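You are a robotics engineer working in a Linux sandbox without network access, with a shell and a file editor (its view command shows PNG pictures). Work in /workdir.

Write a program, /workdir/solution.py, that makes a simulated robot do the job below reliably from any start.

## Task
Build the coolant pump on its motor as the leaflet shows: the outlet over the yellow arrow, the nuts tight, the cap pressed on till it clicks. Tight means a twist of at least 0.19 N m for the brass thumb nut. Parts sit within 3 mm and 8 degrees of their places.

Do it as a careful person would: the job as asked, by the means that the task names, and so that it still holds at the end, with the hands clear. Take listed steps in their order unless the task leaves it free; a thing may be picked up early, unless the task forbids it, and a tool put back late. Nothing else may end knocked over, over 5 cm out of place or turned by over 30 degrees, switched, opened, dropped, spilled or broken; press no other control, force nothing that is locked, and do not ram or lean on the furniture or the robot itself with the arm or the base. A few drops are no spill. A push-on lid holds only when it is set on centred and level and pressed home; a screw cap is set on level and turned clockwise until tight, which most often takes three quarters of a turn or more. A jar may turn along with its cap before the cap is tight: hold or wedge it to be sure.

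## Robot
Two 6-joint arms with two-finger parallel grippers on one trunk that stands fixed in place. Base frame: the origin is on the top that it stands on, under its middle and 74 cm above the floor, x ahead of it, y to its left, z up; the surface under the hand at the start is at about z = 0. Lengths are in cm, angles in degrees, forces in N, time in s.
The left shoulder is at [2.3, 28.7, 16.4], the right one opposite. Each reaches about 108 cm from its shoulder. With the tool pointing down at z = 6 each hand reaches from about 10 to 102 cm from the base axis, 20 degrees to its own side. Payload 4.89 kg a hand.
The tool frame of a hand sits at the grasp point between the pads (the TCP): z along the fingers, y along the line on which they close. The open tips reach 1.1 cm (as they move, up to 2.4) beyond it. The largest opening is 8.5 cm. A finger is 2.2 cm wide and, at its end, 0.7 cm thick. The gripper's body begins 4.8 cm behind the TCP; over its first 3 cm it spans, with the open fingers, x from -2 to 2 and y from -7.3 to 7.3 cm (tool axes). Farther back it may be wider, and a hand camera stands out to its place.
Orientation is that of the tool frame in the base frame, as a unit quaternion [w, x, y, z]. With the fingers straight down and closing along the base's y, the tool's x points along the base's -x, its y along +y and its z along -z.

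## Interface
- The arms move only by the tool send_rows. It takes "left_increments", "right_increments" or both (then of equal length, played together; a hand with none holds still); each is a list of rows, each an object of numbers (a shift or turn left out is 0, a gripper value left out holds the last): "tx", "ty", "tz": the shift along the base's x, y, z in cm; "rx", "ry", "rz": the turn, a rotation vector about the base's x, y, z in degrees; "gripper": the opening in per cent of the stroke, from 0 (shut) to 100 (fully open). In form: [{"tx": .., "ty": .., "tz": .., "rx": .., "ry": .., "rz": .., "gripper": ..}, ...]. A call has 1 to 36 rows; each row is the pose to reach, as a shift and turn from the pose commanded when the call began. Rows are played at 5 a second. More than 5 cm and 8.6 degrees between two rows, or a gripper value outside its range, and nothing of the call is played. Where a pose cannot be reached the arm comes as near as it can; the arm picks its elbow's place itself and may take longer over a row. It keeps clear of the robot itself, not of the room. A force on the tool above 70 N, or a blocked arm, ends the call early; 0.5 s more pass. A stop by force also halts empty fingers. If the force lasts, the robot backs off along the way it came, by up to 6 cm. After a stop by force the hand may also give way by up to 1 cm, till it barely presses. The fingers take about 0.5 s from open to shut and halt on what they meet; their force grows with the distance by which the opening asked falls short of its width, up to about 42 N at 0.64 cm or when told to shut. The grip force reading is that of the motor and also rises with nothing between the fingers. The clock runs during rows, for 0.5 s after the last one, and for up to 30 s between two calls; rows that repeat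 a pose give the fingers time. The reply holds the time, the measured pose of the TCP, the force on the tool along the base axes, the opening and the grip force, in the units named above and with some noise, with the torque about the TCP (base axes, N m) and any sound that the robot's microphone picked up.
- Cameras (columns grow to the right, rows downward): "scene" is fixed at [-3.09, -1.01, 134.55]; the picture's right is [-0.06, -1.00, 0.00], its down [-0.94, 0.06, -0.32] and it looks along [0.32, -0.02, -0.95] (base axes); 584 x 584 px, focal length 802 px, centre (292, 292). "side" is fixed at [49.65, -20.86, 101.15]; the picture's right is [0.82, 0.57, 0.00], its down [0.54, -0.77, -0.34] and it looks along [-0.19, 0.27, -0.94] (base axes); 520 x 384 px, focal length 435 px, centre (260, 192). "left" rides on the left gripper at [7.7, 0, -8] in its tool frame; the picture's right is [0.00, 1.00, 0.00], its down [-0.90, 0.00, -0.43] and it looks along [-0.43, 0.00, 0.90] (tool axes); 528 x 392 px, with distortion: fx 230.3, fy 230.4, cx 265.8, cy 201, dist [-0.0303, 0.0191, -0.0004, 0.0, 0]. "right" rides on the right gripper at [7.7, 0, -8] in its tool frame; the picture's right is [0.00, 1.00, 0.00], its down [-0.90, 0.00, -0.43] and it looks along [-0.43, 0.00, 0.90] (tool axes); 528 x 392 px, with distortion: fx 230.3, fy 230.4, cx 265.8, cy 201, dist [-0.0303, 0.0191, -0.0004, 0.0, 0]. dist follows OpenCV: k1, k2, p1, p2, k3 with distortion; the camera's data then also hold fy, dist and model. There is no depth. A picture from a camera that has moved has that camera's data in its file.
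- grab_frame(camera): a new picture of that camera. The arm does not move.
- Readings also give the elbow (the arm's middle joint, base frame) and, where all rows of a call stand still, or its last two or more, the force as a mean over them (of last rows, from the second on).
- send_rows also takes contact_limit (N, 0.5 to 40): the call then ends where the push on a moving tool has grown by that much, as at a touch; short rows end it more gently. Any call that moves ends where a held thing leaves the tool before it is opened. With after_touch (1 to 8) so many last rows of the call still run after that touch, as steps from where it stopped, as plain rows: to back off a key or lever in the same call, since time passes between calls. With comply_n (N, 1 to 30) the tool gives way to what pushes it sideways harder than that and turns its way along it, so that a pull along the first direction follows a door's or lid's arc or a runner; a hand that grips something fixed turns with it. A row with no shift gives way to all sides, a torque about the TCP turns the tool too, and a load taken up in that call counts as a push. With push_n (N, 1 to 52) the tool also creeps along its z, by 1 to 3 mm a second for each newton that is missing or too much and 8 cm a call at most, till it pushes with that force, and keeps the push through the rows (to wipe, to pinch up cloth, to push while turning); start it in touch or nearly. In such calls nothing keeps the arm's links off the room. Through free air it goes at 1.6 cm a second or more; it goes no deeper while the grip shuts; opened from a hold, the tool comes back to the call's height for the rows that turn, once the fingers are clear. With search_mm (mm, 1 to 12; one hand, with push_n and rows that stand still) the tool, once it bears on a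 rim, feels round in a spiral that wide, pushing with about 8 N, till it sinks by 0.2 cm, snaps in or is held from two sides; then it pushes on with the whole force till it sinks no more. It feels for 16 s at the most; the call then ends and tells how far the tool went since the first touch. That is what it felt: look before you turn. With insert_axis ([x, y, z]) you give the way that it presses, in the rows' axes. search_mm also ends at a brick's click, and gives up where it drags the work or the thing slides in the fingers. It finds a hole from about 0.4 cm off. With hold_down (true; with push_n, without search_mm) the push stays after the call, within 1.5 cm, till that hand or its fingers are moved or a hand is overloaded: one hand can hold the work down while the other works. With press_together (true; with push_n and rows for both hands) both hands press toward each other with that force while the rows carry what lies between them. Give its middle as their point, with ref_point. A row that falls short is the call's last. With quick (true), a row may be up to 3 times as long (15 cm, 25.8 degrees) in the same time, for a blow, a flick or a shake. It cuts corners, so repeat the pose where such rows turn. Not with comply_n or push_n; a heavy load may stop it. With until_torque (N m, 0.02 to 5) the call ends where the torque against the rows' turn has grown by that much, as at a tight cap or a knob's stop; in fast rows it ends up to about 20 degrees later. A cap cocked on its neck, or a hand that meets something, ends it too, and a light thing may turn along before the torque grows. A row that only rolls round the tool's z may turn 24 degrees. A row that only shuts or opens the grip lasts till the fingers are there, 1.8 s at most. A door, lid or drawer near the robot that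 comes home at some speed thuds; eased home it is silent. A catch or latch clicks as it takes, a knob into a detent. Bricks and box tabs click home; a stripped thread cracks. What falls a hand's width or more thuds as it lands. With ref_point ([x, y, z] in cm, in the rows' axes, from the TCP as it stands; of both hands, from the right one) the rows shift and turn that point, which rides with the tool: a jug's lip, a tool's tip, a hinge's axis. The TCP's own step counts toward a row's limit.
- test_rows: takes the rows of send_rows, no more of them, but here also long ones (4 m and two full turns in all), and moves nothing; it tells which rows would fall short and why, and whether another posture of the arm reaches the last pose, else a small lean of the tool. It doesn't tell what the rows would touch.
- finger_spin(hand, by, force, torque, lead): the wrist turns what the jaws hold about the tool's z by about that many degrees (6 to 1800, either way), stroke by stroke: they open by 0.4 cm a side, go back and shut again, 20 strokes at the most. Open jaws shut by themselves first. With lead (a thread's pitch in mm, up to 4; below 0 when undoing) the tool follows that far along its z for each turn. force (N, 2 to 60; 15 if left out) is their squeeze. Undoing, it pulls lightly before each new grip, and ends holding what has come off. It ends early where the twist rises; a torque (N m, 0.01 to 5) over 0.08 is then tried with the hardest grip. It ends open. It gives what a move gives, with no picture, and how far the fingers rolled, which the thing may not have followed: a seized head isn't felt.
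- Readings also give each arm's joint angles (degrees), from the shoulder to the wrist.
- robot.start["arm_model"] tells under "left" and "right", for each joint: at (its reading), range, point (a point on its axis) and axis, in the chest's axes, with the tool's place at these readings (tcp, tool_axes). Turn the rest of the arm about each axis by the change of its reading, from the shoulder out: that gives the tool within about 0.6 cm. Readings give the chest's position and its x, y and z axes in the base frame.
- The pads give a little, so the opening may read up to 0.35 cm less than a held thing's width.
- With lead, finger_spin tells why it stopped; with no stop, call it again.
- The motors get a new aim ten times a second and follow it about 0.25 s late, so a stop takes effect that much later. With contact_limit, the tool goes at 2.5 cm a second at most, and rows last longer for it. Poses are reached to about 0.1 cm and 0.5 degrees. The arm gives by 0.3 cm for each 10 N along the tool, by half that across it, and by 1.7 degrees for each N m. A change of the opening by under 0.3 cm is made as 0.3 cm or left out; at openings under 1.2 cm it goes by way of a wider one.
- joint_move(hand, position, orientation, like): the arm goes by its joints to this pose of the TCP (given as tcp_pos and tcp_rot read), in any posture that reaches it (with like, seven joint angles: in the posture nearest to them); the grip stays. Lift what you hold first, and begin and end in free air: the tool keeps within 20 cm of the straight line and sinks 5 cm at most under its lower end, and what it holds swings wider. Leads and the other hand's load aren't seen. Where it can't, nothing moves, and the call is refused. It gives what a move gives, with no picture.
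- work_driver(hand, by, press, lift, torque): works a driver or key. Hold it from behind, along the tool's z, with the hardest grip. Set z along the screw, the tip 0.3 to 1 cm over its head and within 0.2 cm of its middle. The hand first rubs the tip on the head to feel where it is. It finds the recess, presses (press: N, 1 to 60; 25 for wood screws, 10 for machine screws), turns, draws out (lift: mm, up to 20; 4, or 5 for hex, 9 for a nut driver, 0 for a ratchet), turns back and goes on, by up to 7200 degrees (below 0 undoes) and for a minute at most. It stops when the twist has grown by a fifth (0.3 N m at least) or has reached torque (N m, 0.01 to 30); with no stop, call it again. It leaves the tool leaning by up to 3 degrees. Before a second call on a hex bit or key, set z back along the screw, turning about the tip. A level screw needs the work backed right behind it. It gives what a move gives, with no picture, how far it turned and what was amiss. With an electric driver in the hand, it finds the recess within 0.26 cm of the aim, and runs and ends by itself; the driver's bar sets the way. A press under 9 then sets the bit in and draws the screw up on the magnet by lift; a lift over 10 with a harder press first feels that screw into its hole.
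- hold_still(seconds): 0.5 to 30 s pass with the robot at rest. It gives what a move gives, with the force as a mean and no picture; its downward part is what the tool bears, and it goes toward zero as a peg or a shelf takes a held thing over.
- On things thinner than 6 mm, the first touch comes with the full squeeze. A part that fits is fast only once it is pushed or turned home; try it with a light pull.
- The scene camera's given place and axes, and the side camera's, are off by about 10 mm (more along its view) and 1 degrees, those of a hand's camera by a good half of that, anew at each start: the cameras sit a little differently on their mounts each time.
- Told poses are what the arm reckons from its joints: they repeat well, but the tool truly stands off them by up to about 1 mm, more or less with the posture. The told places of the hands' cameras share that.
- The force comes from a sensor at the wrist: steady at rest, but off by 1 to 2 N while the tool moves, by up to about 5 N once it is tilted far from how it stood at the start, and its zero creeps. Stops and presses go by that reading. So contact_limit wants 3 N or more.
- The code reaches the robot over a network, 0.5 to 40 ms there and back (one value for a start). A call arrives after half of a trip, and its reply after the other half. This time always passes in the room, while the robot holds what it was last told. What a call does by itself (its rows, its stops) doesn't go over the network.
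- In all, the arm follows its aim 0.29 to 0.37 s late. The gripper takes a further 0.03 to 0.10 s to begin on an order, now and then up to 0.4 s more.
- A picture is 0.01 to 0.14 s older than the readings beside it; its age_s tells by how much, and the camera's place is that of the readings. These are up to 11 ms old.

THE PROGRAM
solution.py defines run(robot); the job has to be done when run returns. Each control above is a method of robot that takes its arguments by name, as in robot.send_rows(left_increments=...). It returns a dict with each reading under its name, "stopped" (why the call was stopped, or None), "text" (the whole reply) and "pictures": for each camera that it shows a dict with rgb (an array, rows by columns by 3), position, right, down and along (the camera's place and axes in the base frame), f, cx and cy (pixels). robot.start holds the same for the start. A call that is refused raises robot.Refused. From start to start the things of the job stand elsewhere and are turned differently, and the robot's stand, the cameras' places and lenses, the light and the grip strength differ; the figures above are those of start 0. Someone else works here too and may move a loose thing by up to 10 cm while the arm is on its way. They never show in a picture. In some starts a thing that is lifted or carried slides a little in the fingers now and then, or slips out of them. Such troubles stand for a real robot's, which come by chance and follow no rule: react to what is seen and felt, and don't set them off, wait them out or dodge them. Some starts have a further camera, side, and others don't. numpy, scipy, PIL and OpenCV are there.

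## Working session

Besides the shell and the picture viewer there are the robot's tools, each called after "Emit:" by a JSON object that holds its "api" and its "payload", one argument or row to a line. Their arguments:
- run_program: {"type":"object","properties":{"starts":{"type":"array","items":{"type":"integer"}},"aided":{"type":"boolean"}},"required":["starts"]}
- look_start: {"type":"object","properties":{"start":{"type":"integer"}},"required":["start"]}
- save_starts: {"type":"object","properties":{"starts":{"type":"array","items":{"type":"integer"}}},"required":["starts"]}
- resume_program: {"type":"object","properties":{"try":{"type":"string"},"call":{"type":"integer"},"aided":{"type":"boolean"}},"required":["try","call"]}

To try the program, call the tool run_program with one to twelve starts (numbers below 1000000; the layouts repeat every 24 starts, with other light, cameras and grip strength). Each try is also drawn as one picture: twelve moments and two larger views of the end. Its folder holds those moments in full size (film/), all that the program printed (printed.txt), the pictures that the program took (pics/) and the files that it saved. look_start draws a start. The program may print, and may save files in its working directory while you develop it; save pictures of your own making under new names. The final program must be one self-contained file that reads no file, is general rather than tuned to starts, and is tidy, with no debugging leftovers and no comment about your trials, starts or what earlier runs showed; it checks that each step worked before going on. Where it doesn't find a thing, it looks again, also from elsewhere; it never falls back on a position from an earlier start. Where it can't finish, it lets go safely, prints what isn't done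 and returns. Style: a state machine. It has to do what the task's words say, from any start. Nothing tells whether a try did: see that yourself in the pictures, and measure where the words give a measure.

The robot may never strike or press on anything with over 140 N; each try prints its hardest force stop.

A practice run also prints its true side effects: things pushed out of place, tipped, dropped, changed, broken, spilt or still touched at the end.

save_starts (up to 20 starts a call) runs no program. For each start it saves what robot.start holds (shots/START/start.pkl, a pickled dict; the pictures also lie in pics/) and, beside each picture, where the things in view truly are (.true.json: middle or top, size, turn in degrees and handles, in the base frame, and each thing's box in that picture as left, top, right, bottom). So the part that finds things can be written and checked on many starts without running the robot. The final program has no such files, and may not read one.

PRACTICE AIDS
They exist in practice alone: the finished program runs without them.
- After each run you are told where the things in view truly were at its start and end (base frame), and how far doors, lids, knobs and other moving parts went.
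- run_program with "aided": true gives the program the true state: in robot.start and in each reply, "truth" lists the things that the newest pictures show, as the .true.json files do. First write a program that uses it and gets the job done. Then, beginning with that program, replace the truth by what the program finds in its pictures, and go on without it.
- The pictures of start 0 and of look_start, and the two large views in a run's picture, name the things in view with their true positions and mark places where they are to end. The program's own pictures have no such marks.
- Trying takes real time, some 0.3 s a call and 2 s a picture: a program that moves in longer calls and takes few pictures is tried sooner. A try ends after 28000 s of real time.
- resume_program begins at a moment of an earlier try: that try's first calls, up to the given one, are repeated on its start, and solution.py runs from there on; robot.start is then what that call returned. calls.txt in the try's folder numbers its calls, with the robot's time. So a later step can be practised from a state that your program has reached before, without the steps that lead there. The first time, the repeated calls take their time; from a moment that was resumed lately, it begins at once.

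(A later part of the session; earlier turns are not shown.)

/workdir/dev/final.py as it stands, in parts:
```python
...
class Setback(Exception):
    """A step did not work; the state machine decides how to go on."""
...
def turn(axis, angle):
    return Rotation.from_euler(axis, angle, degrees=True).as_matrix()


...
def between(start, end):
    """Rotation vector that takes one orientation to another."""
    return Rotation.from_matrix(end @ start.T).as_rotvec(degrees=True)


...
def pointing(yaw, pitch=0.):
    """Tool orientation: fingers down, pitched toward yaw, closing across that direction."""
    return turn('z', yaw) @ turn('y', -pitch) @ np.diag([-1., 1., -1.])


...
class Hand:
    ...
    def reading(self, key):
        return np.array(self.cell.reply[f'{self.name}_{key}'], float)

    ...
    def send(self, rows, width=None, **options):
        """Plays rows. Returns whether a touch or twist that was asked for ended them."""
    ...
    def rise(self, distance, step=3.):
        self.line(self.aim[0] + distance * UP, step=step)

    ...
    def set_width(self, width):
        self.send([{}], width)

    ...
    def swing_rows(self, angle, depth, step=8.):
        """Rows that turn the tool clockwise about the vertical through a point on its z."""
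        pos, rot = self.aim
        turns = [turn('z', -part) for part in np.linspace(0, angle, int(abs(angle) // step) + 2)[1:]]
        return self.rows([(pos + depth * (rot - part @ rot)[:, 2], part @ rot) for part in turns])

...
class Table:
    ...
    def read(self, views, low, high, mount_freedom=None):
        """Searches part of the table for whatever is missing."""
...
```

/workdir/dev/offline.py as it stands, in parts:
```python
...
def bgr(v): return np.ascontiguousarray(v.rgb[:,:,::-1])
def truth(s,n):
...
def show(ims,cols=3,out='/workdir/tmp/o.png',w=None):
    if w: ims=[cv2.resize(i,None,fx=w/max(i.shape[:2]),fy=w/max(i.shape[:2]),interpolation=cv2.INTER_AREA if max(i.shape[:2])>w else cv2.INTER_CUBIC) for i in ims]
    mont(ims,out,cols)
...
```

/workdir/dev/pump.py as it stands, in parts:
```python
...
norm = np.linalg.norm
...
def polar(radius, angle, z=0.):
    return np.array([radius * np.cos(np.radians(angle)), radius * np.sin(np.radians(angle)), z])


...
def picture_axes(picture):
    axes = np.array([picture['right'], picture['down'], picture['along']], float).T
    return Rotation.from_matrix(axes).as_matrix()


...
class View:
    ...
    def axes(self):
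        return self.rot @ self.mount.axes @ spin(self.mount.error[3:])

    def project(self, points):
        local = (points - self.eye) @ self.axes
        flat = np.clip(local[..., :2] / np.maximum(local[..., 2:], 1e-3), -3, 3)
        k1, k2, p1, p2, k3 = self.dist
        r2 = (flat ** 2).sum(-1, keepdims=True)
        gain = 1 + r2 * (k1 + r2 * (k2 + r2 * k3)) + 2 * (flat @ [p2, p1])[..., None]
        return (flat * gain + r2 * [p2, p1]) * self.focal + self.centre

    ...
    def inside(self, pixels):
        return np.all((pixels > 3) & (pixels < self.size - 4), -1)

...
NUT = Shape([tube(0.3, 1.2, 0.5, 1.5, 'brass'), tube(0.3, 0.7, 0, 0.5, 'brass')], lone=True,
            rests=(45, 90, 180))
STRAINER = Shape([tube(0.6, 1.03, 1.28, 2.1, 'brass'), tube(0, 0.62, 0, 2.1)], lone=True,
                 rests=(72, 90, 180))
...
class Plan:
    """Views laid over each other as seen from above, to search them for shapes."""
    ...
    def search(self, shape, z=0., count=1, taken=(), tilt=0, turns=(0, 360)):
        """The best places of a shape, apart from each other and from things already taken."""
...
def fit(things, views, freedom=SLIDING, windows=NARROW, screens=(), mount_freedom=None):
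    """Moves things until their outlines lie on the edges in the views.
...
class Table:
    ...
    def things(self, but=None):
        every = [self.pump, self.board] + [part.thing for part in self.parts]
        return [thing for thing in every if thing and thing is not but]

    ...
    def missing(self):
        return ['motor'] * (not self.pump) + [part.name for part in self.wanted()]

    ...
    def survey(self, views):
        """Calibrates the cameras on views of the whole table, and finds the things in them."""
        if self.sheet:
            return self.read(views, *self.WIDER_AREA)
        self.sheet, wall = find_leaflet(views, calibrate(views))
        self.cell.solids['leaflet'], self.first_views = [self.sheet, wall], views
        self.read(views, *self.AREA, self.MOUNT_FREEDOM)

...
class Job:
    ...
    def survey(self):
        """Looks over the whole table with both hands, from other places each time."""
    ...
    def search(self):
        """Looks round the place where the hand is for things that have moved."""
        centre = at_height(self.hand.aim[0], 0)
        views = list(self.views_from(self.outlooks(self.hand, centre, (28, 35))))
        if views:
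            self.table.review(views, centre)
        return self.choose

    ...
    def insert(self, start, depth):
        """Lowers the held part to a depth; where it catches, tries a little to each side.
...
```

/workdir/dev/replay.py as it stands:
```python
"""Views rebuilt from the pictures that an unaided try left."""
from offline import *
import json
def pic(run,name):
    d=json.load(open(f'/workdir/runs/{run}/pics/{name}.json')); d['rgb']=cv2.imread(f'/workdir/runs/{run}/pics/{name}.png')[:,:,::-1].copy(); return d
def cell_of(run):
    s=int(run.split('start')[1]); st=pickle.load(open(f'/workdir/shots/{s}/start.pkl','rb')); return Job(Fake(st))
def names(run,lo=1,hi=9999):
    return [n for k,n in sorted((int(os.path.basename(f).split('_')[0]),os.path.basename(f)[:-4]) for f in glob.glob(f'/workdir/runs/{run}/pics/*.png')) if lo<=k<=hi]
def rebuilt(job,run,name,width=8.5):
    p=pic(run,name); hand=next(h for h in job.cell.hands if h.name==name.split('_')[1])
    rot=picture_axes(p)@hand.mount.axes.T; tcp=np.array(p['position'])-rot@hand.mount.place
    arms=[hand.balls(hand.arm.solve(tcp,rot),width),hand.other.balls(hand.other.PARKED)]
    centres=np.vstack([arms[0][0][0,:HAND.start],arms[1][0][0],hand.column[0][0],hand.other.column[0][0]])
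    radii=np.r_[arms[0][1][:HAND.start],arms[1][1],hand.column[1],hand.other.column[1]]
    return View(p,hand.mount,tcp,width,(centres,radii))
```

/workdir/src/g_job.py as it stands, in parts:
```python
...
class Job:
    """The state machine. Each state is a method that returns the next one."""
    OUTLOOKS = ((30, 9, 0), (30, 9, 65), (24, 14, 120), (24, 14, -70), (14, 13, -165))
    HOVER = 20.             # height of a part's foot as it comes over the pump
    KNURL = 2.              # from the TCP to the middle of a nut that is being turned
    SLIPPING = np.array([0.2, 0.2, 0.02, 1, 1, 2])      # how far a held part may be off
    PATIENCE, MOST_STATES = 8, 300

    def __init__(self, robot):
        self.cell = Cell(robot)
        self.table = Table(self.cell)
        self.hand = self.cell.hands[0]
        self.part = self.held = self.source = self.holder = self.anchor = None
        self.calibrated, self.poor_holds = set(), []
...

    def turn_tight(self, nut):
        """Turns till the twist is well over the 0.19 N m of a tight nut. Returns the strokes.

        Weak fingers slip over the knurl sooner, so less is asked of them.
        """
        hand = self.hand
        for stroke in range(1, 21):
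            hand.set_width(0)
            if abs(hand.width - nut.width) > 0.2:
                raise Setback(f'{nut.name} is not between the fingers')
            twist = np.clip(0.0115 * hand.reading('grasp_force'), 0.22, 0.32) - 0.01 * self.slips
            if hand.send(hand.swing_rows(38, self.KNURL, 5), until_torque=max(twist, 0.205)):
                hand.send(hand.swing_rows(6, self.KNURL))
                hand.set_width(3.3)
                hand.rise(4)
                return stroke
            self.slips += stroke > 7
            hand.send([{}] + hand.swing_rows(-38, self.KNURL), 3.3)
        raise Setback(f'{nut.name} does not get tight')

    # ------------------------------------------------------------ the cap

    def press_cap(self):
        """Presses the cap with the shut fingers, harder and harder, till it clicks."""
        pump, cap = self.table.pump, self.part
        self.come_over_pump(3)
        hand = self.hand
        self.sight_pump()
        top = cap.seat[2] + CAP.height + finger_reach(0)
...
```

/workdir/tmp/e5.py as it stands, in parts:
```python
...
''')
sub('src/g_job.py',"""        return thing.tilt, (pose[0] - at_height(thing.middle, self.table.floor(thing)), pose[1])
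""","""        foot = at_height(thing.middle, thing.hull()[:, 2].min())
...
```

```bash
cd /workdir; cat > tmp/e1.py <<'E'
J='src/g_job.py'
s=open(J).read()
i=s.index('    def turn_tight(self, nut):'); j=s.index('    # ------------------------------------------------------------ the cap')
s=s[:i]+'''    def turn_tight(self, nut):
        """Turns till the twist is over the 0.19 N m of a tight nut. Returns the strokes.

        Weak fingers slip over the knurl sooner, so less is asked of them. A stop by torque
        rebounds, so the twist is put on again and read at rest; failing that, it takes three stops.
        """
        hand, start, stops = self.hand, self.hand.aim[1], 0
        for stroke in range(1, 21):
            idle = hand.reading('ft_torque')[2]
            hand.set_width(0)
            if abs(hand.width - nut.width) > 0.2:
                raise Setback(f'{nut.name} is not between the fingers')
            twist = np.clip(0.0115 * hand.reading('grasp_force'), 0.22, 0.32) - 0.01 * self.slips
            if hand.send(hand.swing_rows(38, self.KNURL, 5), until_torque=max(twist, self.TIGHT)):
                hand.send(hand.swing_rows(6, self.KNURL))
                stops += 1
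                if hand.reading('ft_torque')[2] - idle > self.TIGHT or stops == 3:
                    hand.set_width(3.3)
                    hand.rise(4)
                    return stroke
            self.slips += stroke > 7
            hand.send([{}] + hand.swing_rows(between(start, hand.aim[1])[2], self.KNURL), 3.3)
        raise Setback(f'{nut.name} does not get tight')

'''+s[j:]
old="    SLIPPING = np.array("
s=s.replace(old,"    TIGHT = 0.205           # the least twist that is accepted of a nut, in N m\n"+old)
open(J,'w').write(s)
E
python3 tmp/e1.py; grep -n "def between" -A3 src/a_geometry.py; sh dev/build.sh; cp dev/final.py solution.py; grep -n "note(\|dbg\|DEV" solution.py; python3 - <<'E'
import solution as S, numpy as np
r=S.pointing(20,30); print(S.between(r,S.turn('z',-38)@r))
E
rm -rf __pycache__; cp -r src tmp/src_044; cp solution.py tmp/final_044.py
```

```text
43:def between(start, end):
44-    """Rotation vector that takes one orientation to another."""
45-    return Rotation.from_matrix(end @ start.T).as_rotvec(degrees=True)
46-
[ 1.67613996e-15  2.53060967e-16 -3.80000000e+01]
```

Emit:
{"api": "run_program", "payload": {
  "starts": [136,137,138,139,140,141,142,143]
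}}

```text
start 136: the program ran to its end; ended at 989 s after 702 calls; force stops 0; side effects: none; picture: runs/044_start136/film.png
truly, at the start (base frame, cm): pump motor middle [25.6, -9.0, 8.9], turned 39.0 degrees; white rear casing middle [8.9, -11.7, 2.1], turned -36.0 degrees; ceramic spindle middle [12.6, 9.3, 3.4], turned -44.0 degrees; carbon thrust ring middle [14.5, 4.8, 1.7], turned -44.0 degrees; carbon thrust ring middle [17.4, 7.8, 1.7], turned -44.0 degrees; green impeller middle [14.5, -5.8, 1.5], turned 178.0 degrees; red casing seal middle [20.6, 1.7, 1.6], turned -44.0 degrees; black front casing middle [34.7, -23.7, 2.3], turned -120.0 degrees; brass inlet strainer middle [27.2, 8.8, 1.1], turned 70.0 degrees; brass thumb nut middle [38.4, -6.6, 0.8], turned -9.0 degrees; brass thumb nut middle [64.8, -21.5, 0.8], turned -50.0 degrees; brass thumb nut middle [35.9, -35.8, 0.8], turned -151.0 degrees; orange inlet cap middle [51.0, -21.0, 0.9], turned -169.0 degrees; pump leaflet middle [52.3, 3.0, 13.3], turned -45.0 degrees; pump parts board middle [15.5, 6.5, 1.1], turned -44.0 degrees
truly, at the end (base frame, cm): pump motor middle [26.2, -9.1, 8.9], turned 34.0 degrees; white rear casing middle [27.0, -9.2, 11.5], turned -30.0 degrees; carbon thrust ring middle [27.1, -9.1, 14.4], turned -127.0 degrees; carbon thrust ring middle [27.0, -9.1, 10.9], turned -39.0 degrees; green impeller middle [27.1, -9.1, 12.7], turned -173.0 degrees; red casing seal middle [27.0, -9.2, 13.3], turned -29.0 degrees; black front casing middle [26.8, -7.9, 15.8], turned 34.0 degrees; brass inlet strainer middle [27.0, -9.2, 17.7], turned -26.0 degrees; brass thumb nut middle [25.0, -13.2, 16.8], turned -21.0 degrees; brass thumb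 nut middle [31.4, -8.8, 16.8], turned -40.0 degrees; brass thumb nut middle [24.4, -5.4, 16.8], turned -156.0 degrees; orange inlet cap middle [26.9, -9.2, 18.2], turned -163.0 degrees; pump leaflet middle [52.3, 3.0, 13.3], turned -45.0 degrees; pump parts board middle [15.5, 6.5, 1.1], turned -44.0 degrees
Setback: not found: thumb nut 3.
Setback: the thumb nut 3 is not made out.
The pump is built.

start 137: the program ran to its end; ended at 847 s after 594 calls; force stops 0; side effects: none; picture: runs/044_start137/film.png
truly, at the start (base frame, cm): pump motor middle [29.6, -16.4, 8.9], turned 133.0 degrees; white rear casing middle [-6.2, -8.2, 2.1], turned 121.0 degrees; ceramic spindle middle [9.6, 7.8, 3.4], turned -36.0 degrees; carbon thrust ring middle [12.1, 3.6, 1.7], turned -36.0 degrees; carbon thrust ring middle [14.5, 7.0, 1.7], turned -36.0 degrees; green impeller middle [21.4, 21.4, 1.5], turned -136.0 degrees; red casing seal middle [18.5, 1.4, 1.6], turned -36.0 degrees; black front casing middle [38.6, -27.8, 2.3], turned 7.0 degrees; brass inlet strainer middle [33.6, -3.3, 1.1], turned -30.0 degrees; brass thumb nut middle [55.7, -29.9, 0.8], turned 85.0 degrees; brass thumb nut middle [26.9, -5.6, 0.8], turned -122.0 degrees; brass thumb nut middle [31.6, -44.4, 0.8], turned 159.0 degrees; orange inlet cap middle [45.8, -16.5, 0.9], turned 178.0 degrees; pump leaflet middle [50.9, 9.7, 13.3], turned -34.0 degrees
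truly, at the end (base frame, cm): pump motor middle [30.4, -16.4, 8.9], turned 136.0 degrees; white rear casing middle [30.3, -15.7, 11.5], turned 77.0 degrees; ceramic spindle middle [30.2, -15.7, 12.7], turned -74.0 degrees; carbon thrust ring middle [30.2, -15.7, 14.4], turned -41.0 degrees; carbon thrust ring middle [30.2, -15.7, 10.9], turned -67.0 degrees; green impeller middle [30.2, -15.7, 12.7], turned 105.0 degrees; red casing seal middle [30.3, -15.7, 13.3], turned -61.0 degrees; black front casing middle [29.0, -16.1, 15.8], turned 136.0 degrees; brass inlet strainer middle [30.3, -15.7, 17.7], turned -89.0 degrees; brass thumb nut middle [29.0, -11.3, 16.8], turned 117.0 degrees; brass thumb nut middle [34.6, -16.7, 16.8], turned -149.0 degrees; brass thumb nut middle [27.2, -18.9, 16.8], turned -171.0 degrees; orange inlet cap middle [30.2, -15.7, 18.2], turned 89.0 degrees; pump leaflet middle [50.9, 9.7, 13.3], turned -34.0 degrees; pump parts board middle [12.8, 5.5, 1.1], turned -36.0 degrees
The pump is built.

start 138: the program ran to its end; ended at 919 s after 624 calls; force stops 0; side effects: none; picture: runs/044_start138/film.png
truly, at the start (base frame, cm): pump motor middle [26.6, -7.6, 8.9], turned -132.0 degrees; white rear casing middle [19.2, 13.6, 2.1], turned -162.0 degrees; ceramic spindle middle [5.7, 8.5, 3.4], turned -44.0 degrees; carbon thrust ring middle [7.5, 4.0, 1.7], turned -44.0 degrees; carbon thrust ring middle [10.5, 7.0, 1.7], turned -44.0 degrees; green impeller middle [-2.6, -10.1, 1.5], turned -177.0 degrees; red casing seal middle [13.6, 0.9, 1.6], turned -44.0 degrees; black front casing middle [7.7, -20.1, 2.3], turned 139.0 degrees; brass inlet strainer middle [12.0, -12.4, 1.1], turned -165.0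 degrees; brass thumb nut middle [32.2, -19.2, 0.8], turned 21.0 degrees; brass thumb nut middle [53.1, -37.3, 0.8], turned 22.0 degrees; brass thumb nut middle [48.4, -30.5, 0.8], turned -56.0 degrees; orange inlet cap middle [36.5, -35.0, 0.9], turned -125.0 degrees; pump leaflet middle [49.4, 0.7, 13.3], turned -47.0 degrees
truly, at the end (base frame, cm): pump motor middle [26.9, -7.1, 8.9], turned -131.0 degrees; white rear casing middle [26.1, -7.2, 11.5], turned -144.0 degrees; green impeller middle [26.1, -7.1, 12.7], turned 155.0 degrees; red casing seal middle [26.1, -7.1, 13.3], turned -54.0 degrees; black front casing middle [26.6, -8.4, 15.8], turned -131.0 degrees; brass inlet strainer middle [26.2, -7.2, 17.7], turned -176.0 degrees; brass thumb nut middle [21.9, -8.7, 16.8], turned 29.0 degrees; brass thumb nut middle [29.6, -10.2, 16.8], turned 27.0 degrees; brass thumb nut middle [27.0, -2.8, 16.8], turned -20.0 degrees; orange inlet cap middle [26.2, -7.2, 18.2], turned -30.0 degrees; pump leaflet middle [49.4, 0.7, 13.3], turned -47.0 degrees; pump parts board middle [8.6, 5.7, 1.1], turned -44.0 degrees
The pump is built.

start 139: the program ran to its end; ended at 1051 s after 743 calls; force stops 0; side effects: none; picture: runs/044_start139/film.png
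truly, at the start (base frame, cm): pump motor middle [21.9, 2.2, 8.9], turned 62.0 degrees; white rear casing middle [52.1, 25.3, 2.1], turned 83.0 degrees; ceramic spindle middle [36.5, 23.1, 3.4], turned -82.0 degrees; carbon thrust ring middle [35.1, 18.4, 1.7], turned -82.0 degrees; carbon thrust ring middle [39.3, 18.9, 1.7], turned -82.0 degrees; green impeller middle [9.3, 12.4, 1.5], turned -133.0 degrees; red casing seal middle [37.9, 12.2, 1.6], turned -82.0 degrees; black front casing middle [26.5, -25.5, 2.3], turned 69.0 degrees; brass inlet strainer middle [45.3, -8.0, 1.1], turned -58.0 degrees; brass thumb nut middle [46.5, -43.5, 0.8], turned -56.0 degrees; brass thumb nut middle [50.2, -23.2, 0.8], turned 75.0 degrees; brass thumb nut middle [41.1, -15.5, 0.8], turned -22.0 degrees; orange inlet cap middle [49.1, -16.6, 0.9], turned 71.0 degrees; pump parts board middle [37.0, 19.1, 1.1], turned -82.0 degrees; pump leaflet middle [64.2, -11.6, 13.3], turned -89.0 degrees
truly, at the end (base frame, cm): pump motor middle [21.9, 1.8, 8.9], turned 56.0 degrees; white rear casing middle [22.6, 2.0, 11.5], turned 123.0 degrees; green impeller middle [22.6, 2.1, 12.7], turned -157.0 degrees; red casing seal middle [22.6, 2.0, 13.3], turned -80.0 degrees; black front casing middle [22.0, 3.1, 15.8], turned 55.0 degrees; brass inlet strainer middle [22.6, 2.0, 17.7], turned -2.0 degrees; brass thumb nut middle [26.7, 3.9, 16.8], turned 28.0 degrees; brass thumb nut middle [22.3, -2.5, 16.8], turned 125.0 degrees; brass thumb nut middle [18.9, 4.5, 16.8], turned -57.0 degrees; orange inlet cap middle [22.6, 1.9, 18.2], turned 83.0 degrees; pump parts board middle [37.0, 19.1, 1.1], turned -82.0 degrees
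The pump is built.

start 140: the program ran to its end; ended at 991 s after 672 calls; force stops 0; side effects: none; picture: runs/044_start140/film.png
truly, at the start (base frame, cm): pump motor middle [30.1, 14.8, 8.9], turned -135.0 degrees; white rear casing middle [38.7, 38.8, 2.1], turned 53.0 degrees; ceramic spindle middle [49.0, 34.3, 3.4], turned -133.0 degrees; carbon thrust ring middle [44.5, 32.4, 1.7], turned -133.0 degrees; carbon thrust ring middle [47.5, 29.5, 1.7], turned -133.0 degrees; green impeller middle [46.2, 48.6, 1.5], turned -177.0 degrees; red casing seal middle [41.5, 26.3, 1.6], turned -133.0 degrees; black front casing middle [8.1, 17.2, 2.3], turned 38.0 degrees; brass inlet strainer middle [39.3, 10.1, 1.1], turned -160.0 degrees; brass thumb nut middle [25.5, -0.6, 0.8], turned 26.0 degrees; brass thumb nut middle [21.2, -7.4, 0.8], turned -120.0 degrees; brass thumb nut middle [13.5, 10.4, 0.8], turned 52.0 degrees; orange inlet cap middle [9.0, -4.2, 0.9], turned -138.0 degrees; pump leaflet middle [53.3, 0.4, 13.3], turned -142.0 degrees; pump parts board middle [46.3, 31.4, 1.1], turned -133.0 degrees
truly, at the end (base frame, cm): pump motor middle [30.6, 14.1, 8.9], turned -132.0 degrees; white rear casing middle [29.9, 14.0, 11.5], turned -50.0 degrees; ceramic spindle middle [29.9, 14.0, 12.7], turned -168.0 degrees; carbon thrust ring middle [30.0, 14.0, 14.4], turned -148.0 degrees; carbon thrust ring middle [30.0, 14.0, 10.9], turned -162.0 degrees; green impeller middle [30.0, 14.0, 12.7], turned 59.0 degrees; red casing seal middle [29.9, 13.9, 13.3], turned -176.0 degrees; black front casing middle [30.3, 12.8, 15.8], turned -133.0 degrees; brass inlet strainer middle [29.8, 14.0, 17.7], turned -160.0 degrees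; brass thumb nut middle [30.8, 18.4, 16.8], turned 53.0 degrees; brass thumb nut middle [33.2, 11.0, 16.8], turned -129.0 degrees; brass thumb nut middle [25.5, 12.7, 16.8], turned 60.0 degrees; orange inlet cap middle [29.9, 14.0, 18.2], turned -151.0 degrees; pump leaflet middle [53.3, 0.4, 13.3], turned -142.0 degrees; pump parts board middle [46.3, 31.4, 1.1], turned -133.0 degrees
The pump is built.

start 141: the program ran to its end; ended at 1133 s after 805 calls; force stops 0; side effects: none; picture: runs/044_start141/film.png
truly, at the start (base frame, cm): pump motor middle [20.4, -32.5, 8.9], turned -131.0 degrees; white rear casing middle [41.8, -9.8, 2.1], turned -138.0 degrees; ceramic spindle middle [41.8, 23.7, 3.4], turned -90.0 degrees; carbon thrust ring middle [39.8, 19.2, 1.7], turned -90.0 degrees; carbon thrust ring middle [44.0, 19.2, 1.7], turned -90.0 degrees; green impeller middle [18.2, 24.0, 1.5], turned 155.0 degrees; red casing seal middle [41.8, 12.7, 1.6], turned -90.0 degrees; black front casing middle [15.4, 1.9, 2.3], turned 90.0 degrees; brass inlet strainer middle [26.9, 28.1, 1.1], turned -52.0 degrees; brass thumb nut middle [33.2, 5.8, 0.8], turned -84.0 degrees; brass thumb nut middle [35.7, -27.1, 0.8], turned 132.0 degrees; brass thumb nut middle [34.5, -9.3, 0.8], turned 103.0 degrees; orange inlet cap middle [27.7, -4.9, 0.9], turned -82.0 degrees; pump leaflet middle [67.7, 0.0, 13.3], turned -96.0 degrees; pump parts board middle [41.8, 19.7, 1.1], turned -90.0 degrees
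truly, at the end (base frame, cm): pump motor middle [20.4, -32.5, 8.9], turned -133.0 degrees; white rear casing middle [19.6, -32.7, 11.5], turned -178.0 degrees; ceramic spindle middle [19.6, -32.7, 12.7], turned -141.0 degrees; carbon thrust ring middle [19.7, -32.8, 14.4], turned -143.0 degrees; carbon thrust ring middle [19.6, -32.7, 10.9], turned -152.0 degrees; green impeller middle [19.7, -32.8, 12.7], turned -17.0 degrees; red casing seal middle [19.6, -32.6, 13.3], turned -132.0 degrees; black front casing middle [20.0, -33.8, 15.8], turned -133.0 degrees; brass inlet strainer middle [19.6, -32.6, 17.7], turned -140.0 degrees; brass thumb nut middle [20.6, -28.2, 16.8], turned -123.0 degrees; brass thumb nut middle [22.9, -35.7, 16.8], turned 73.0 degrees; brass thumb nut middle [15.3, -34.0, 16.8], turned 42.0 degrees; orange inlet cap middle [19.6, -32.6, 18.2], turned -12.0 degrees
Setback: stopped in row 4 (left hand): the held thing left the tool; the commanded pose is now the measured one.
Setback: stopped in row 4 (left hand): the held thing left the tool; the commanded pose is now the measured one.
Setback: stopped in row 9 (left hand): the held thing left the tool; the commanded pose is now the measured one.
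The pump is built.

start 142: the program ran to its end; ended at 871 s after 625 calls; force stops 0; side effects: none; picture: runs/044_start142/film.png
truly, at the start (base frame, cm): pump motor middle [26.7, -4.3, 8.9], turned 11.0 degrees; white rear casing middle [39.6, 32.7, 2.1], turned -78.0 degrees; ceramic spindle middle [37.6, 20.0, 3.4], turned -93.0 degrees; carbon thrust ring middle [35.4, 15.6, 1.7], turned -93.0 degrees; carbon thrust ring middle [39.6, 15.4, 1.7], turned -93.0 degrees; green impeller middle [28.5, 38.2, 1.5], turned -49.0 degrees; red casing seal middle [37.1, 9.0, 1.6], turned -93.0 degrees; black front casing middle [25.8, -20.5, 2.3], turned 172.0 degrees; brass inlet strainer middle [28.8, 11.9, 1.1], turned -77.0 degrees; brass thumb nut middle [47.1, -4.7, 0.8], turned -31.0 degrees; brass thumb nut middle [29.2, -31.9, 0.8], turned -53.0 degrees; brass thumb nut middle [41.3, -5.3, 0.8], turned 132.0 degrees; orange inlet cap middle [41.6, -33.9, 0.9], turned 28.0 degrees; pump leaflet middle [65.4, -0.6, 13.3], turned -106.0 degrees; pump parts board middle [37.5, 16.0, 1.1], turned -93.0 degrees
truly, at the end (base frame, cm): pump motor middle [26.7, -4.4, 8.9], turned 12.0 degrees; white rear casing middle [27.3, -4.8, 11.5], turned -155.0 degrees; green impeller middle [27.3, -4.7, 12.7], turned -124.0 degrees; red casing seal middle [27.4, -4.7, 13.3], turned -62.0 degrees; black front casing middle [27.7, -3.5, 15.8], turned 12.0 degrees; brass inlet strainer middle [27.4, -4.8, 17.7], turned -110.0 degrees; brass thumb nut middle [26.5, -0.3, 16.8], turned -52.0 degrees; brass thumb nut middle [24.1, -7.7, 16.8], turned -51.0 degrees; brass thumb nut middle [31.7, -6.1, 16.8], turned 118.0 degrees; orange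 inlet cap middle [27.3, -4.8, 18.2], turned -5.0 degrees; pump parts board middle [37.5, 16.0, 1.1], turned -93.0 degrees; pump leaflet middle [65.4, -0.6, 13.3], turned -106.0 degrees
The pump is built.

start 143: the program ran to its end; ended at 945 s after 660 calls; force stops 0; side effects: none; picture: runs/044_start143/film.png
truly, at the start (base frame, cm): pump motor middle [11.2, -15.2, 8.9], turned 80.0 degrees; white rear casing middle [-6.7, -8.8, 2.1], turned -12.0 degrees; ceramic spindle middle [7.3, 8.0, 3.4], turned -44.0 degrees; carbon thrust ring middle [9.1, 3.4, 1.7], turned -44.0 degrees; carbon thrust ring middle [12.0, 6.5, 1.7], turned -44.0 degrees; green impeller middle [20.0, 7.8, 1.5], turned 56.0 degrees; red casing seal middle [15.2, 0.4, 1.6], turned -44.0 degrees; black front casing middle [30.6, -29.2, 2.3], turned 44.0 degrees; brass inlet strainer middle [28.5, -15.1, 1.1], turned 175.0 degrees; brass thumb nut middle [37.0, -17.5, 0.8], turned 115.0 degrees; brass thumb nut middle [25.1, -11.1, 0.8], turned -49.0 degrees; brass thumb nut middle [42.9, -28.5, 0.8], turned 73.0 degrees; orange inlet cap middle [39.5, -35.6, 0.9], turned 123.0 degrees; pump leaflet middle [48.6, 5.4, 13.3], turned -38.0 degrees; pump parts board middle [10.2, 5.2, 1.1], turned -44.0 degrees
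truly, at the end (base frame, cm): pump motor middle [11.7, -15.0, 8.9], turned 76.0 degrees; white rear casing middle [12.3, -14.7, 11.5], turned -10.0 degrees; ceramic spindle middle [12.3, -14.7, 12.7], turned 19.0 degrees; carbon thrust ring middle [12.3, -14.7, 10.9], turned -7.0 degrees; green impeller middle [12.2, -14.7, 12.7], turned 11.0 degrees; red casing seal middle [12.3, -14.7, 13.3], turned -90.0 degrees; black front casing middle [11.4, -13.7, 15.8], turned 76.0 degrees; brass inlet strainer middle [12.4, -14.6, 17.7], turned -121.0 degrees; brass thumb nut middle [15.4, -11.3, 16.8], turned 154.0 degrees; brass thumb nut middle [13.5, -18.9, 16.8], turned -38.0 degrees; brass thumb nut middle [7.9, -13.5, 16.8], turned 70.0 degrees; orange inlet cap middle [12.4, -14.6, 18.2], turned 95.0 degrees; pump parts board middle [10.2, 5.2, 1.1], turned -44.0 degrees
The pump is built.
```

```bash
cd /workdir; cat > tmp/t7.py <<'E'
import sys; sys.path.insert(0,'/workdir/dev')
from replay import *
import pump as PM
for run in ('044_start136','041_start16','035_start64'):
    job=cell_of('x_start16'); t=job.table
    A=[v for v in (rebuilt(job,run,n) for n in names(run,1,130))]; V=A[:10]
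    t.survey(V); print(run,t.missing())
    p=np.array([64.8,-21.5,1.]); lay=Plan(V,p[:2]-8,p[:2]+8,.25,[t.sheet.points])
    print(' seen',[(i,v.project(p).round().astype(int).tolist(),int(f[tuple(v.project(p).round().astype(int)[::-1])])) for i,(v,f) in enumerate(zip(V,lay.free)) if v.inside(v.project(p))])
    for sh in (NUT,STRAINER):
        for s,th in lay.search(sh): print('  ',round(s,2),th.pos,fit([th],V,screens=[x for x in t.things() if norm(x.pos-p)>3]),th.pos)
    if run[:3]=='044':
        ims=[]
        for v in V:
            if v.inside(v.project(p)):
                x,y=v.project(p).astype(int); ims.append(cv2.resize(bgr(v)[max(y-30,0):y+30,max(x-30,0):x+30],(180,180)))
        show(ims,6)
        print([ (v.tcp.round().astype(int).tolist()) for v in A[10:]])
E
python3 tmp/t7.py
```

```text
044_start136 []
 seen [(0, [152, 269], 0), (1, [9, 55], 1), (3, [360, 304], 0), (5, [216, 268], 1), (6, [365, 239], 0), (7, [477, 54], 1), (8, [71, 169], 1)]
   0.65 [ 64.55 -21.25   0.  ] [np.float64(0.8558581408970953)] [ 64.754 -21.359   0.   ]
   0.76 [ 64.3  -21.25   0.  ] [np.float64(0.34866235197567547)] [ 64.557 -21.434   0.   ]
[[14, -13, 28], [14, -13, 28], [14, -13, 28], [14, -13, 28], [26, -9, 23], [26, -9, 27], [26, -9, 27], [26, -9, 23], [9, -12, 11], [9, -12, 5], [9, -12, 10], [26, -9, 25], [26, -9, 18], [26, -9, 23], [13, 9, 12], [13, 9, 7], [13, 9, 12], [26, -9, 27]]
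041_start16 []
 seen [(0, [154, 266], 0), (1, [16, 54], 1), (3, [359, 301], 0), (5, [218, 269], 1), (6, [372, 241], 0), (7, [494, 50], 1), (8, [74, 168], 1)]
   0.66 [ 64.55 -21.25   0.  ] [np.float64(0.7673380075472791)] [ 64.803 -21.342   0.   ]
   0.76 [ 64.3  -21.25   0.  ] [np.float64(0.26505857400681476)] [ 64.265 -21.27    0.   ]
035_start64 []
 seen [(0, [152, 269], 0), (1, [6, 56], 1), (3, [359, 301], 0), (5, [218, 271], 1), (6, [370, 242], 0), (7, [488, 50], 1), (8, [72, 170], 1)]
   0.66 [ 64.55 -21.5    0.  ] [np.float64(0.8184466845584366)] [ 64.696 -21.386   0.   ]
   0.74 [ 64.05 -21.25   0.  ] [np.float64(0.3514277221204282)] [ 63.967 -21.236   0.   ]
```

View /workdir/tmp/o.png

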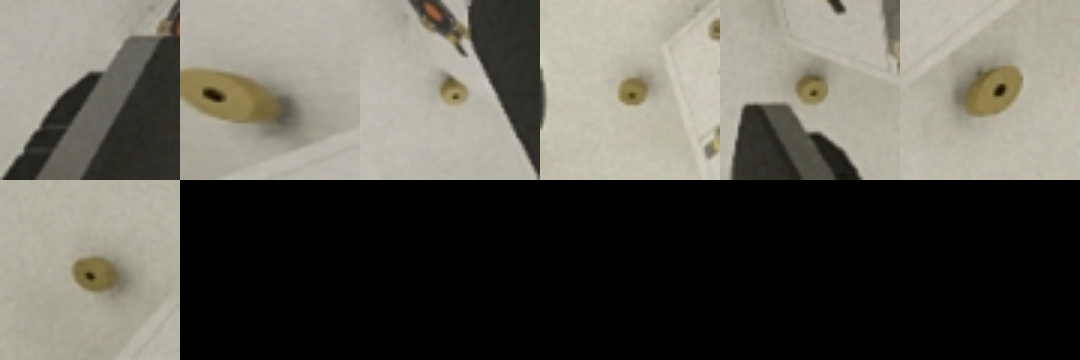

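```bash
cd /workdir; python3 - <<'E'
import sys; sys.path.insert(0,'/workdir/dev')
from replay import *
run='044_start136'; job=cell_of('x_start16'); o=[]
for n in names(run,1,470):
    p=pic(run,n); hand=next(h for h in job.cell.hands if h.name==n.split('_')[1])
    rot=picture_axes(p)@hand.mount.axes.T; t=np.array(p['position'])-rot@hand.mount.place
    if int(n[:3])<70 or int(n[:3])>300 and norm(t[:2]-[26.5,-9])>6: o.append(f'{n[:5]} {t[0]:.0f},{t[1]:.0f},{t[2]:.0f}')
print(*o,sep=' | ')
t=job.table; V=[rebuilt(job,run,n) for n in names(run,1,60)][:10]
import pump as PM
f0=PM.fit
def fit(things,*a,**k):
    q=f0(things,*a,**k)
    for th,x in zip(things,q):
        if th.shape in(NUT,STRAINER): print('N' if th.shape is NUT else 'S',th.pos[:2].round(1),round(x,2),end='; ')
    return q
PM.fit=fit; t.survey(V); print(t.sheet.points[:4,:2].round(1).tolist())
E
```

```text
008_l 30,9,40 | 012_l 30,9,40 | 017_l 24,14,40 | 022_l 24,14,40 | 026_l 14,13,40 | 032_r 30,-9,40 | 037_r 30,-9,40 | 041_r 24,-14,40 | 046_r 24,-14,40 | 050_r 14,-13,40 | 054_r 14,-13,28 | 059_r 14,-13,28 | 063_r 14,-13,28 | 068_r 14,-13,28 | 305_r 38,-7,10 | 308_r 38,-7,3 | 311_r 38,-7,8 | 328_r 35,-35,11 | 332_r 23,-30,22 | 337_r 35,-35,11 | 341_r 35,-35,11 | 344_r 35,-35,28 | 348_r 35,-35,28 | 352_r 35,-35,28 | 356_r 35,-35,28 | 363_l 31,3,40 | 367_l 31,3,40 | 371_l 25,8,40 | 376_l 25,8,40 | 380_l 15,7,40 | 386_r 31,-15,40 | 390_r 31,-15,40 | 394_r 25,-20,40 | 399_r 25,-20,40 | 403_r 15,-19,40 | 407_r 62,-26,10 | 412_r 65,-21,11 | 415_r 65,-21,11 | 418_r 65,-21,11 | 421_r 65,-22,10 | 424_r 65,-22,3 | 427_r 65,-22,8
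N [27.2  9.1] 0.42; N [38.4 -6.5] 0.76; N [ 64.8 -21.4] 0.86; N [ 35.8 -35.7] 0.8; N [ 35.6 -34.8] 0.5; S [27.1  8.9] 0.76; S [38.3 -6.4] 0.35; S [ 64.5 -21.4] 0.35; S [ 35.6 -35.2] 0.32; S [ 63.5 -20.8] 0.32; [[60.0, -19.7], [28.1, 13.4], [74.6, -5.7], [42.6, 27.4]]
```

Emit:
{"api": "save_starts", "payload": {
  "starts": [136]
}}

```text
shots/136: start.pkl, pics/000_scene.true.json, pics/000_right.true.json, pics/000_left.true.json, pics/000_side.true.json
```

```bash
cd /workdir; python3 - <<'E'
import sys; sys.path.insert(0,'/workdir/dev')
from replay import *
import pump as PM
run='044_start136'
f0=PM.fit
def fit(things,*a,**k):
    q=f0(things,*a,**k)
    for th,x in zip(things,q):
        if th.shape is NUT and th.pos[0]>55: print('N',th.pos[:2].round(1),round(x,2),end='; ')
    return q
PM.fit=fit
p,a=truth(16,'leaflet')[0]; yaw=a+90; mid=p@polar(1,yaw+90); foot=p@polar(1,yaw)-9.4
for k in range(4):
    job=cell_of(run); t=job.table; V=[rebuilt(job,run,n,8.5+(k-1)*.03) for n in names(run,1,60)][:10]
    for v in V: v.tcp=v.tcp+np.random.normal(0,.01*k,3)
    t.survey(V); q=t.sheet.points; print(t.missing(),(q[:2]@polar(1,yaw+90)-mid).round(1),(q[:2]@polar(1,yaw)-foot).round(1),[h.mount.error.round(2) for h in job.cell.hands])
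E
```

```text
N [ 64.8 -21.4] 0.86; [] [-21.5  24.5] [-1.2 -0.4] [array([-0.39, -0.46,  0.45,  0.02, -0.25,  0.04]), array([ 0.61, -0.03, -0.97, -0.36,  0.87,  0.76])]
N [ 64.8 -21.4] 0.84; [] [-22.2  23.8] [-0.6 -0.6] [array([-0.39, -0.44,  0.44,  0.03, -0.27,  0.05]), array([ 0.6 , -0.04, -0.96, -0.34,  0.87,  0.77])]
N [ 64.8 -21.3] 0.85; [] [-21.2  24.8] [-1.3 -1.3] [array([-0.37, -0.46,  0.43,  0.02, -0.25,  0.02]), array([ 0.6 , -0.03, -0.97, -0.34,  0.87,  0.74])]
N [ 64.8 -21.4] 0.84; N [ 64.1 -21. ] 0.38; [] [-21.4  24.6] [-1.2 -1.2] [array([-0.36, -0.43,  0.4 , -0.01, -0.31,  0.09]), array([ 0.61, -0.  , -1.01, -0.34,  0.84,  0.79])]
```

```bash
cd /workdir; cat > solution.py <<'E'
import sys; sys.path.insert(0,'/workdir/dev')
import devrun
def run(robot):
    devrun.STOP=lambda job,name: name=='pick'
    devrun.run(robot)
E
```

```text
(no output)
```

Emit:
{"api": "run_program", "payload": {
  "starts": [136,40,88],
  "aided": true
}}

```text
start 136: the program ran to its end; ended at 40 s after 44 calls; force stops 0; side effects: none; picture: runs/046_start136/film.png
truly, at the start (base frame, cm): pump motor middle [25.6, -9.0, 8.9], turned 39.0 degrees; white rear casing middle [8.9, -11.7, 2.1], turned -36.0 degrees; ceramic spindle middle [12.6, 9.3, 3.4], turned -44.0 degrees; carbon thrust ring middle [14.5, 4.8, 1.7], turned -44.0 degrees; carbon thrust ring middle [17.4, 7.8, 1.7], turned -44.0 degrees; green impeller middle [14.5, -5.8, 1.5], turned 178.0 degrees; red casing seal middle [20.6, 1.7, 1.6], turned -44.0 degrees; black front casing middle [34.7, -23.7, 2.3], turned -120.0 degrees; brass inlet strainer middle [27.2, 8.8, 1.1], turned 70.0 degrees; brass thumb nut middle [38.4, -6.6, 0.8], turned -9.0 degrees; brass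 thumb nut middle [64.8, -21.5, 0.8], turned -50.0 degrees; brass thumb nut middle [35.9, -35.8, 0.8], turned -151.0 degrees; orange inlet cap middle [51.0, -21.0, 0.9], turned -169.0 degrees; pump leaflet middle [52.3, 3.0, 13.3], turned -45.0 degrees; pump parts board middle [15.5, 6.5, 1.1], turned -44.0 degrees
truly, at the end (base frame, cm): pump motor middle [25.6, -9.0, 8.9], turned 39.0 degrees; white rear casing middle [8.9, -11.7, 2.1], turned -36.0 degrees; ceramic spindle middle [12.6, 9.3, 3.4], turned -44.0 degrees; carbon thrust ring middle [14.5, 4.8, 1.7], turned -44.0 degrees; carbon thrust ring middle [17.4, 7.8, 1.7], turned -44.0 degrees; green impeller middle [14.5, -5.8, 1.5], turned 178.0 degrees; red casing seal middle [20.6, 1.7, 1.6], turned -44.0 degrees; black front casing middle [34.7, -23.7, 2.3], turned -120.0 degrees; brass inlet strainer middle [27.2, 8.8, 1.1], turned 70.0 degrees; brass thumb nut middle [38.4, -6.6, 0.8], turned -9.0 degrees; brass thumb nut middle [64.8, -21.5, 0.8], turned -50.0 degrees; brass thumb nut middle [35.9, -35.8, 0.8], turned -151.0 degrees; orange inlet cap middle [51.0, -21.0, 0.9], turned -169.0 degrees; pump parts board middle [15.5, 6.5, 1.1], turned -44.0 degrees

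start 40: the program ran to its end; ended at 40 s after 44 calls; force stops 0; side effects: none; picture: runs/046_start40/film.png
truly, at the start (base frame, cm): pump motor middle [25.6, -9.0, 8.9], turned 39.0 degrees; white rear casing middle [8.9, -11.7, 2.1], turned -36.0 degrees; ceramic spindle middle [12.6, 9.3, 3.4], turned -44.0 degrees; carbon thrust ring middle [14.5, 4.8, 1.7], turned -44.0 degrees; carbon thrust ring middle [17.4, 7.8, 1.7], turned -44.0 degrees; green impeller middle [14.5, -5.8, 1.5], turned 178.0 degrees; red casing seal middle [20.6, 1.7, 1.6], turned -44.0 degrees; black front casing middle [34.7, -23.7, 2.3], turned -120.0 degrees; brass inlet strainer middle [27.2, 8.8, 1.1], turned 70.0 degrees; brass thumb nut middle [38.4, -6.6, 0.8], turned -9.0 degrees; brass thumb nut middle [64.8, -21.5, 0.8], turned -50.0 degrees; brass thumb nut middle [35.9, -35.8, 0.8], turned -151.0 degrees; orange inlet cap middle [51.0, -21.0, 0.9], turned -169.0 degrees; pump leaflet middle [52.3, 3.0, 13.3], turned -45.0 degrees
truly, at the end (base frame, cm): pump motor middle [25.6, -9.0, 8.9], turned 39.0 degrees; white rear casing middle [8.9, -11.7, 2.1], turned -36.0 degrees; ceramic spindle middle [12.6, 9.3, 3.4], turned -44.0 degrees; carbon thrust ring middle [14.5, 4.8, 1.7], turned -44.0 degrees; carbon thrust ring middle [17.4, 7.8, 1.7], turned -44.0 degrees; green impeller middle [14.5, -5.8, 1.5], turned 178.0 degrees; red casing seal middle [20.6, 1.7, 1.6], turned -44.0 degrees; black front casing middle [34.7, -23.7, 2.3], turned -120.0 degrees; brass inlet strainer middle [27.2, 8.8, 1.1], turned 70.0 degrees; brass thumb nut middle [38.4, -6.6, 0.8], turned -9.0 degrees; brass thumb nut middle [64.8, -21.5, 0.8],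 turned -50.0 degrees; brass thumb nut middle [35.9, -35.8, 0.8], turned -151.0 degrees; orange inlet cap middle [51.0, -21.0, 0.9], turned -169.0 degrees; pump parts board middle [15.5, 6.5, 1.1], turned -44.0 degrees

start 88: the program ran to its end; ended at 39 s after 44 calls; force stops 0; side effects: none; picture: runs/046_start88/film.png
truly, at the start (base frame, cm): pump motor middle [25.6, -9.0, 8.9], turned 39.0 degrees; white rear casing middle [8.9, -11.7, 2.1], turned -36.0 degrees; ceramic spindle middle [12.6, 9.3, 3.4], turned -44.0 degrees; carbon thrust ring middle [14.5, 4.8, 1.7], turned -44.0 degrees; carbon thrust ring middle [17.4, 7.8, 1.7], turned -44.0 degrees; green impeller middle [14.5, -5.8, 1.5], turned 178.0 degrees; red casing seal middle [20.6, 1.7, 1.6], turned -44.0 degrees; black front casing middle [34.7, -23.7, 2.3], turned -120.0 degrees; brass inlet strainer middle [27.2, 8.8, 1.1], turned 70.0 degrees; brass thumb nut middle [38.4, -6.6, 0.8], turned -9.0 degrees; brass thumb nut middle [64.8, -21.5, 0.8], turned -50.0 degrees; brass thumb nut middle [35.9, -35.8, 0.8], turned -151.0 degrees; orange inlet cap middle [51.0, -21.0, 0.9], turned -169.0 degrees; pump leaflet middle [52.3, 3.0, 13.3], turned -45.0 degrees; pump parts board middle [15.5, 6.5, 1.1], turned -44.0 degrees
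truly, at the end (base frame, cm): pump motor middle [25.6, -9.0, 8.9], turned 39.0 degrees; white rear casing middle [8.9, -11.7, 2.1], turned -36.0 degrees; ceramic spindle middle [12.6, 9.3, 3.4], turned -44.0 degrees; carbon thrust ring middle [14.5, 4.8, 1.7], turned -44.0 degrees; carbon thrust ring middle [17.4, 7.8, 1.7], turned -44.0 degrees; green impeller middle [14.5, -5.8, 1.5], turned 178.0 degrees; red casing seal middle [20.6, 1.7, 1.6], turned -44.0 degrees; black front casing middle [34.7, -23.7, 2.3], turned -120.0 degrees; brass inlet strainer middle [27.2, 8.8, 1.1], turned 70.0 degrees; brass thumb nut middle [38.4, -6.6, 0.8], turned -9.0 degrees; brass thumb nut middle [64.8, -21.5, 0.8], turned -50.0 degrees; brass thumb nut middle [35.9, -35.8, 0.8], turned -151.0 degrees; orange inlet cap middle [51.0, -21.0, 0.9], turned -169.0 degrees; pump parts board middle [15.5, 6.5, 1.1], turned -44.0 degrees
```

```bash
cd /workdir; cp tmp/final_044.py solution.py; for s in 136 40 88; do grep "search NUT\|fit NUT\|SETB\|FALLEN" runs/04[5-9]_start$s/log.txt | sed 's/moved.*//' | cut -c12-150; echo; done
```

```text
   search NUT 0.73@27.2,9.0/0 0.69@38.5,-6.5/0 0.65@64.5,-21.2/0 0.60@35.8,-35.8/0 0.28@-13.0,43.0/0 0.34@35.5,-34.5/0
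   fit NUT 10v q 0.43 [27.20 9.02 0.00] 
   fit NUT 10v q 0.74 [38.40 -6.55 0.00] 
   fit NUT 10v q 0.87 [64.73 -21.39 0.00] 
   fit NUT 10v q 0.78 [35.79 -35.74 0.00] 
   fit NUT 10v q 0.46 [35.57 -34.83 0.00] 

   search NUT 0.71@27.2,8.8/0 0.68@64.5,-21.5/0 0.67@38.5,-6.8/0 0.60@35.8,-35.8/0 0.27@-13.0,42.5/0 0.23@-7.2,48.2/0
   fit NUT 10v q 0.43 [27.28 8.82 0.00] 
   fit NUT 10v q 0.77 [64.65 -21.49 0.00] 
   fit NUT 10v q 0.74 [38.39 -6.67 0.00] 
   fit NUT 10v q 0.76 [35.75 -35.76 0.00] 

   search NUT 0.65@64.5,-21.5/0 0.64@38.5,-6.8/0 0.63@27.2,8.8/0 0.57@35.8,-36.0/0 0.28@-13.0,42.8/0 0.27@-7.5,47.5/0
   fit NUT 10v q 0.83 [64.76 -21.51 0.00] 
   fit NUT 10v q 0.70 [38.39 -6.64 0.00] 
   fit NUT 10v q 0.40 [27.24 8.83 0.00] 
   fit NUT 10v q 0.80 [35.83 -35.86 0.00] 
```

```bash
cd /workdir; ls; cmp solution.py tmp/final_044.py && echo same; wc -l solution.py; python3 -m py_compile solution.py && echo ok
```

```text
dev
pics
runs
shots
solution.py
src
start0
tmp
same
2119 solution.py
ok
```

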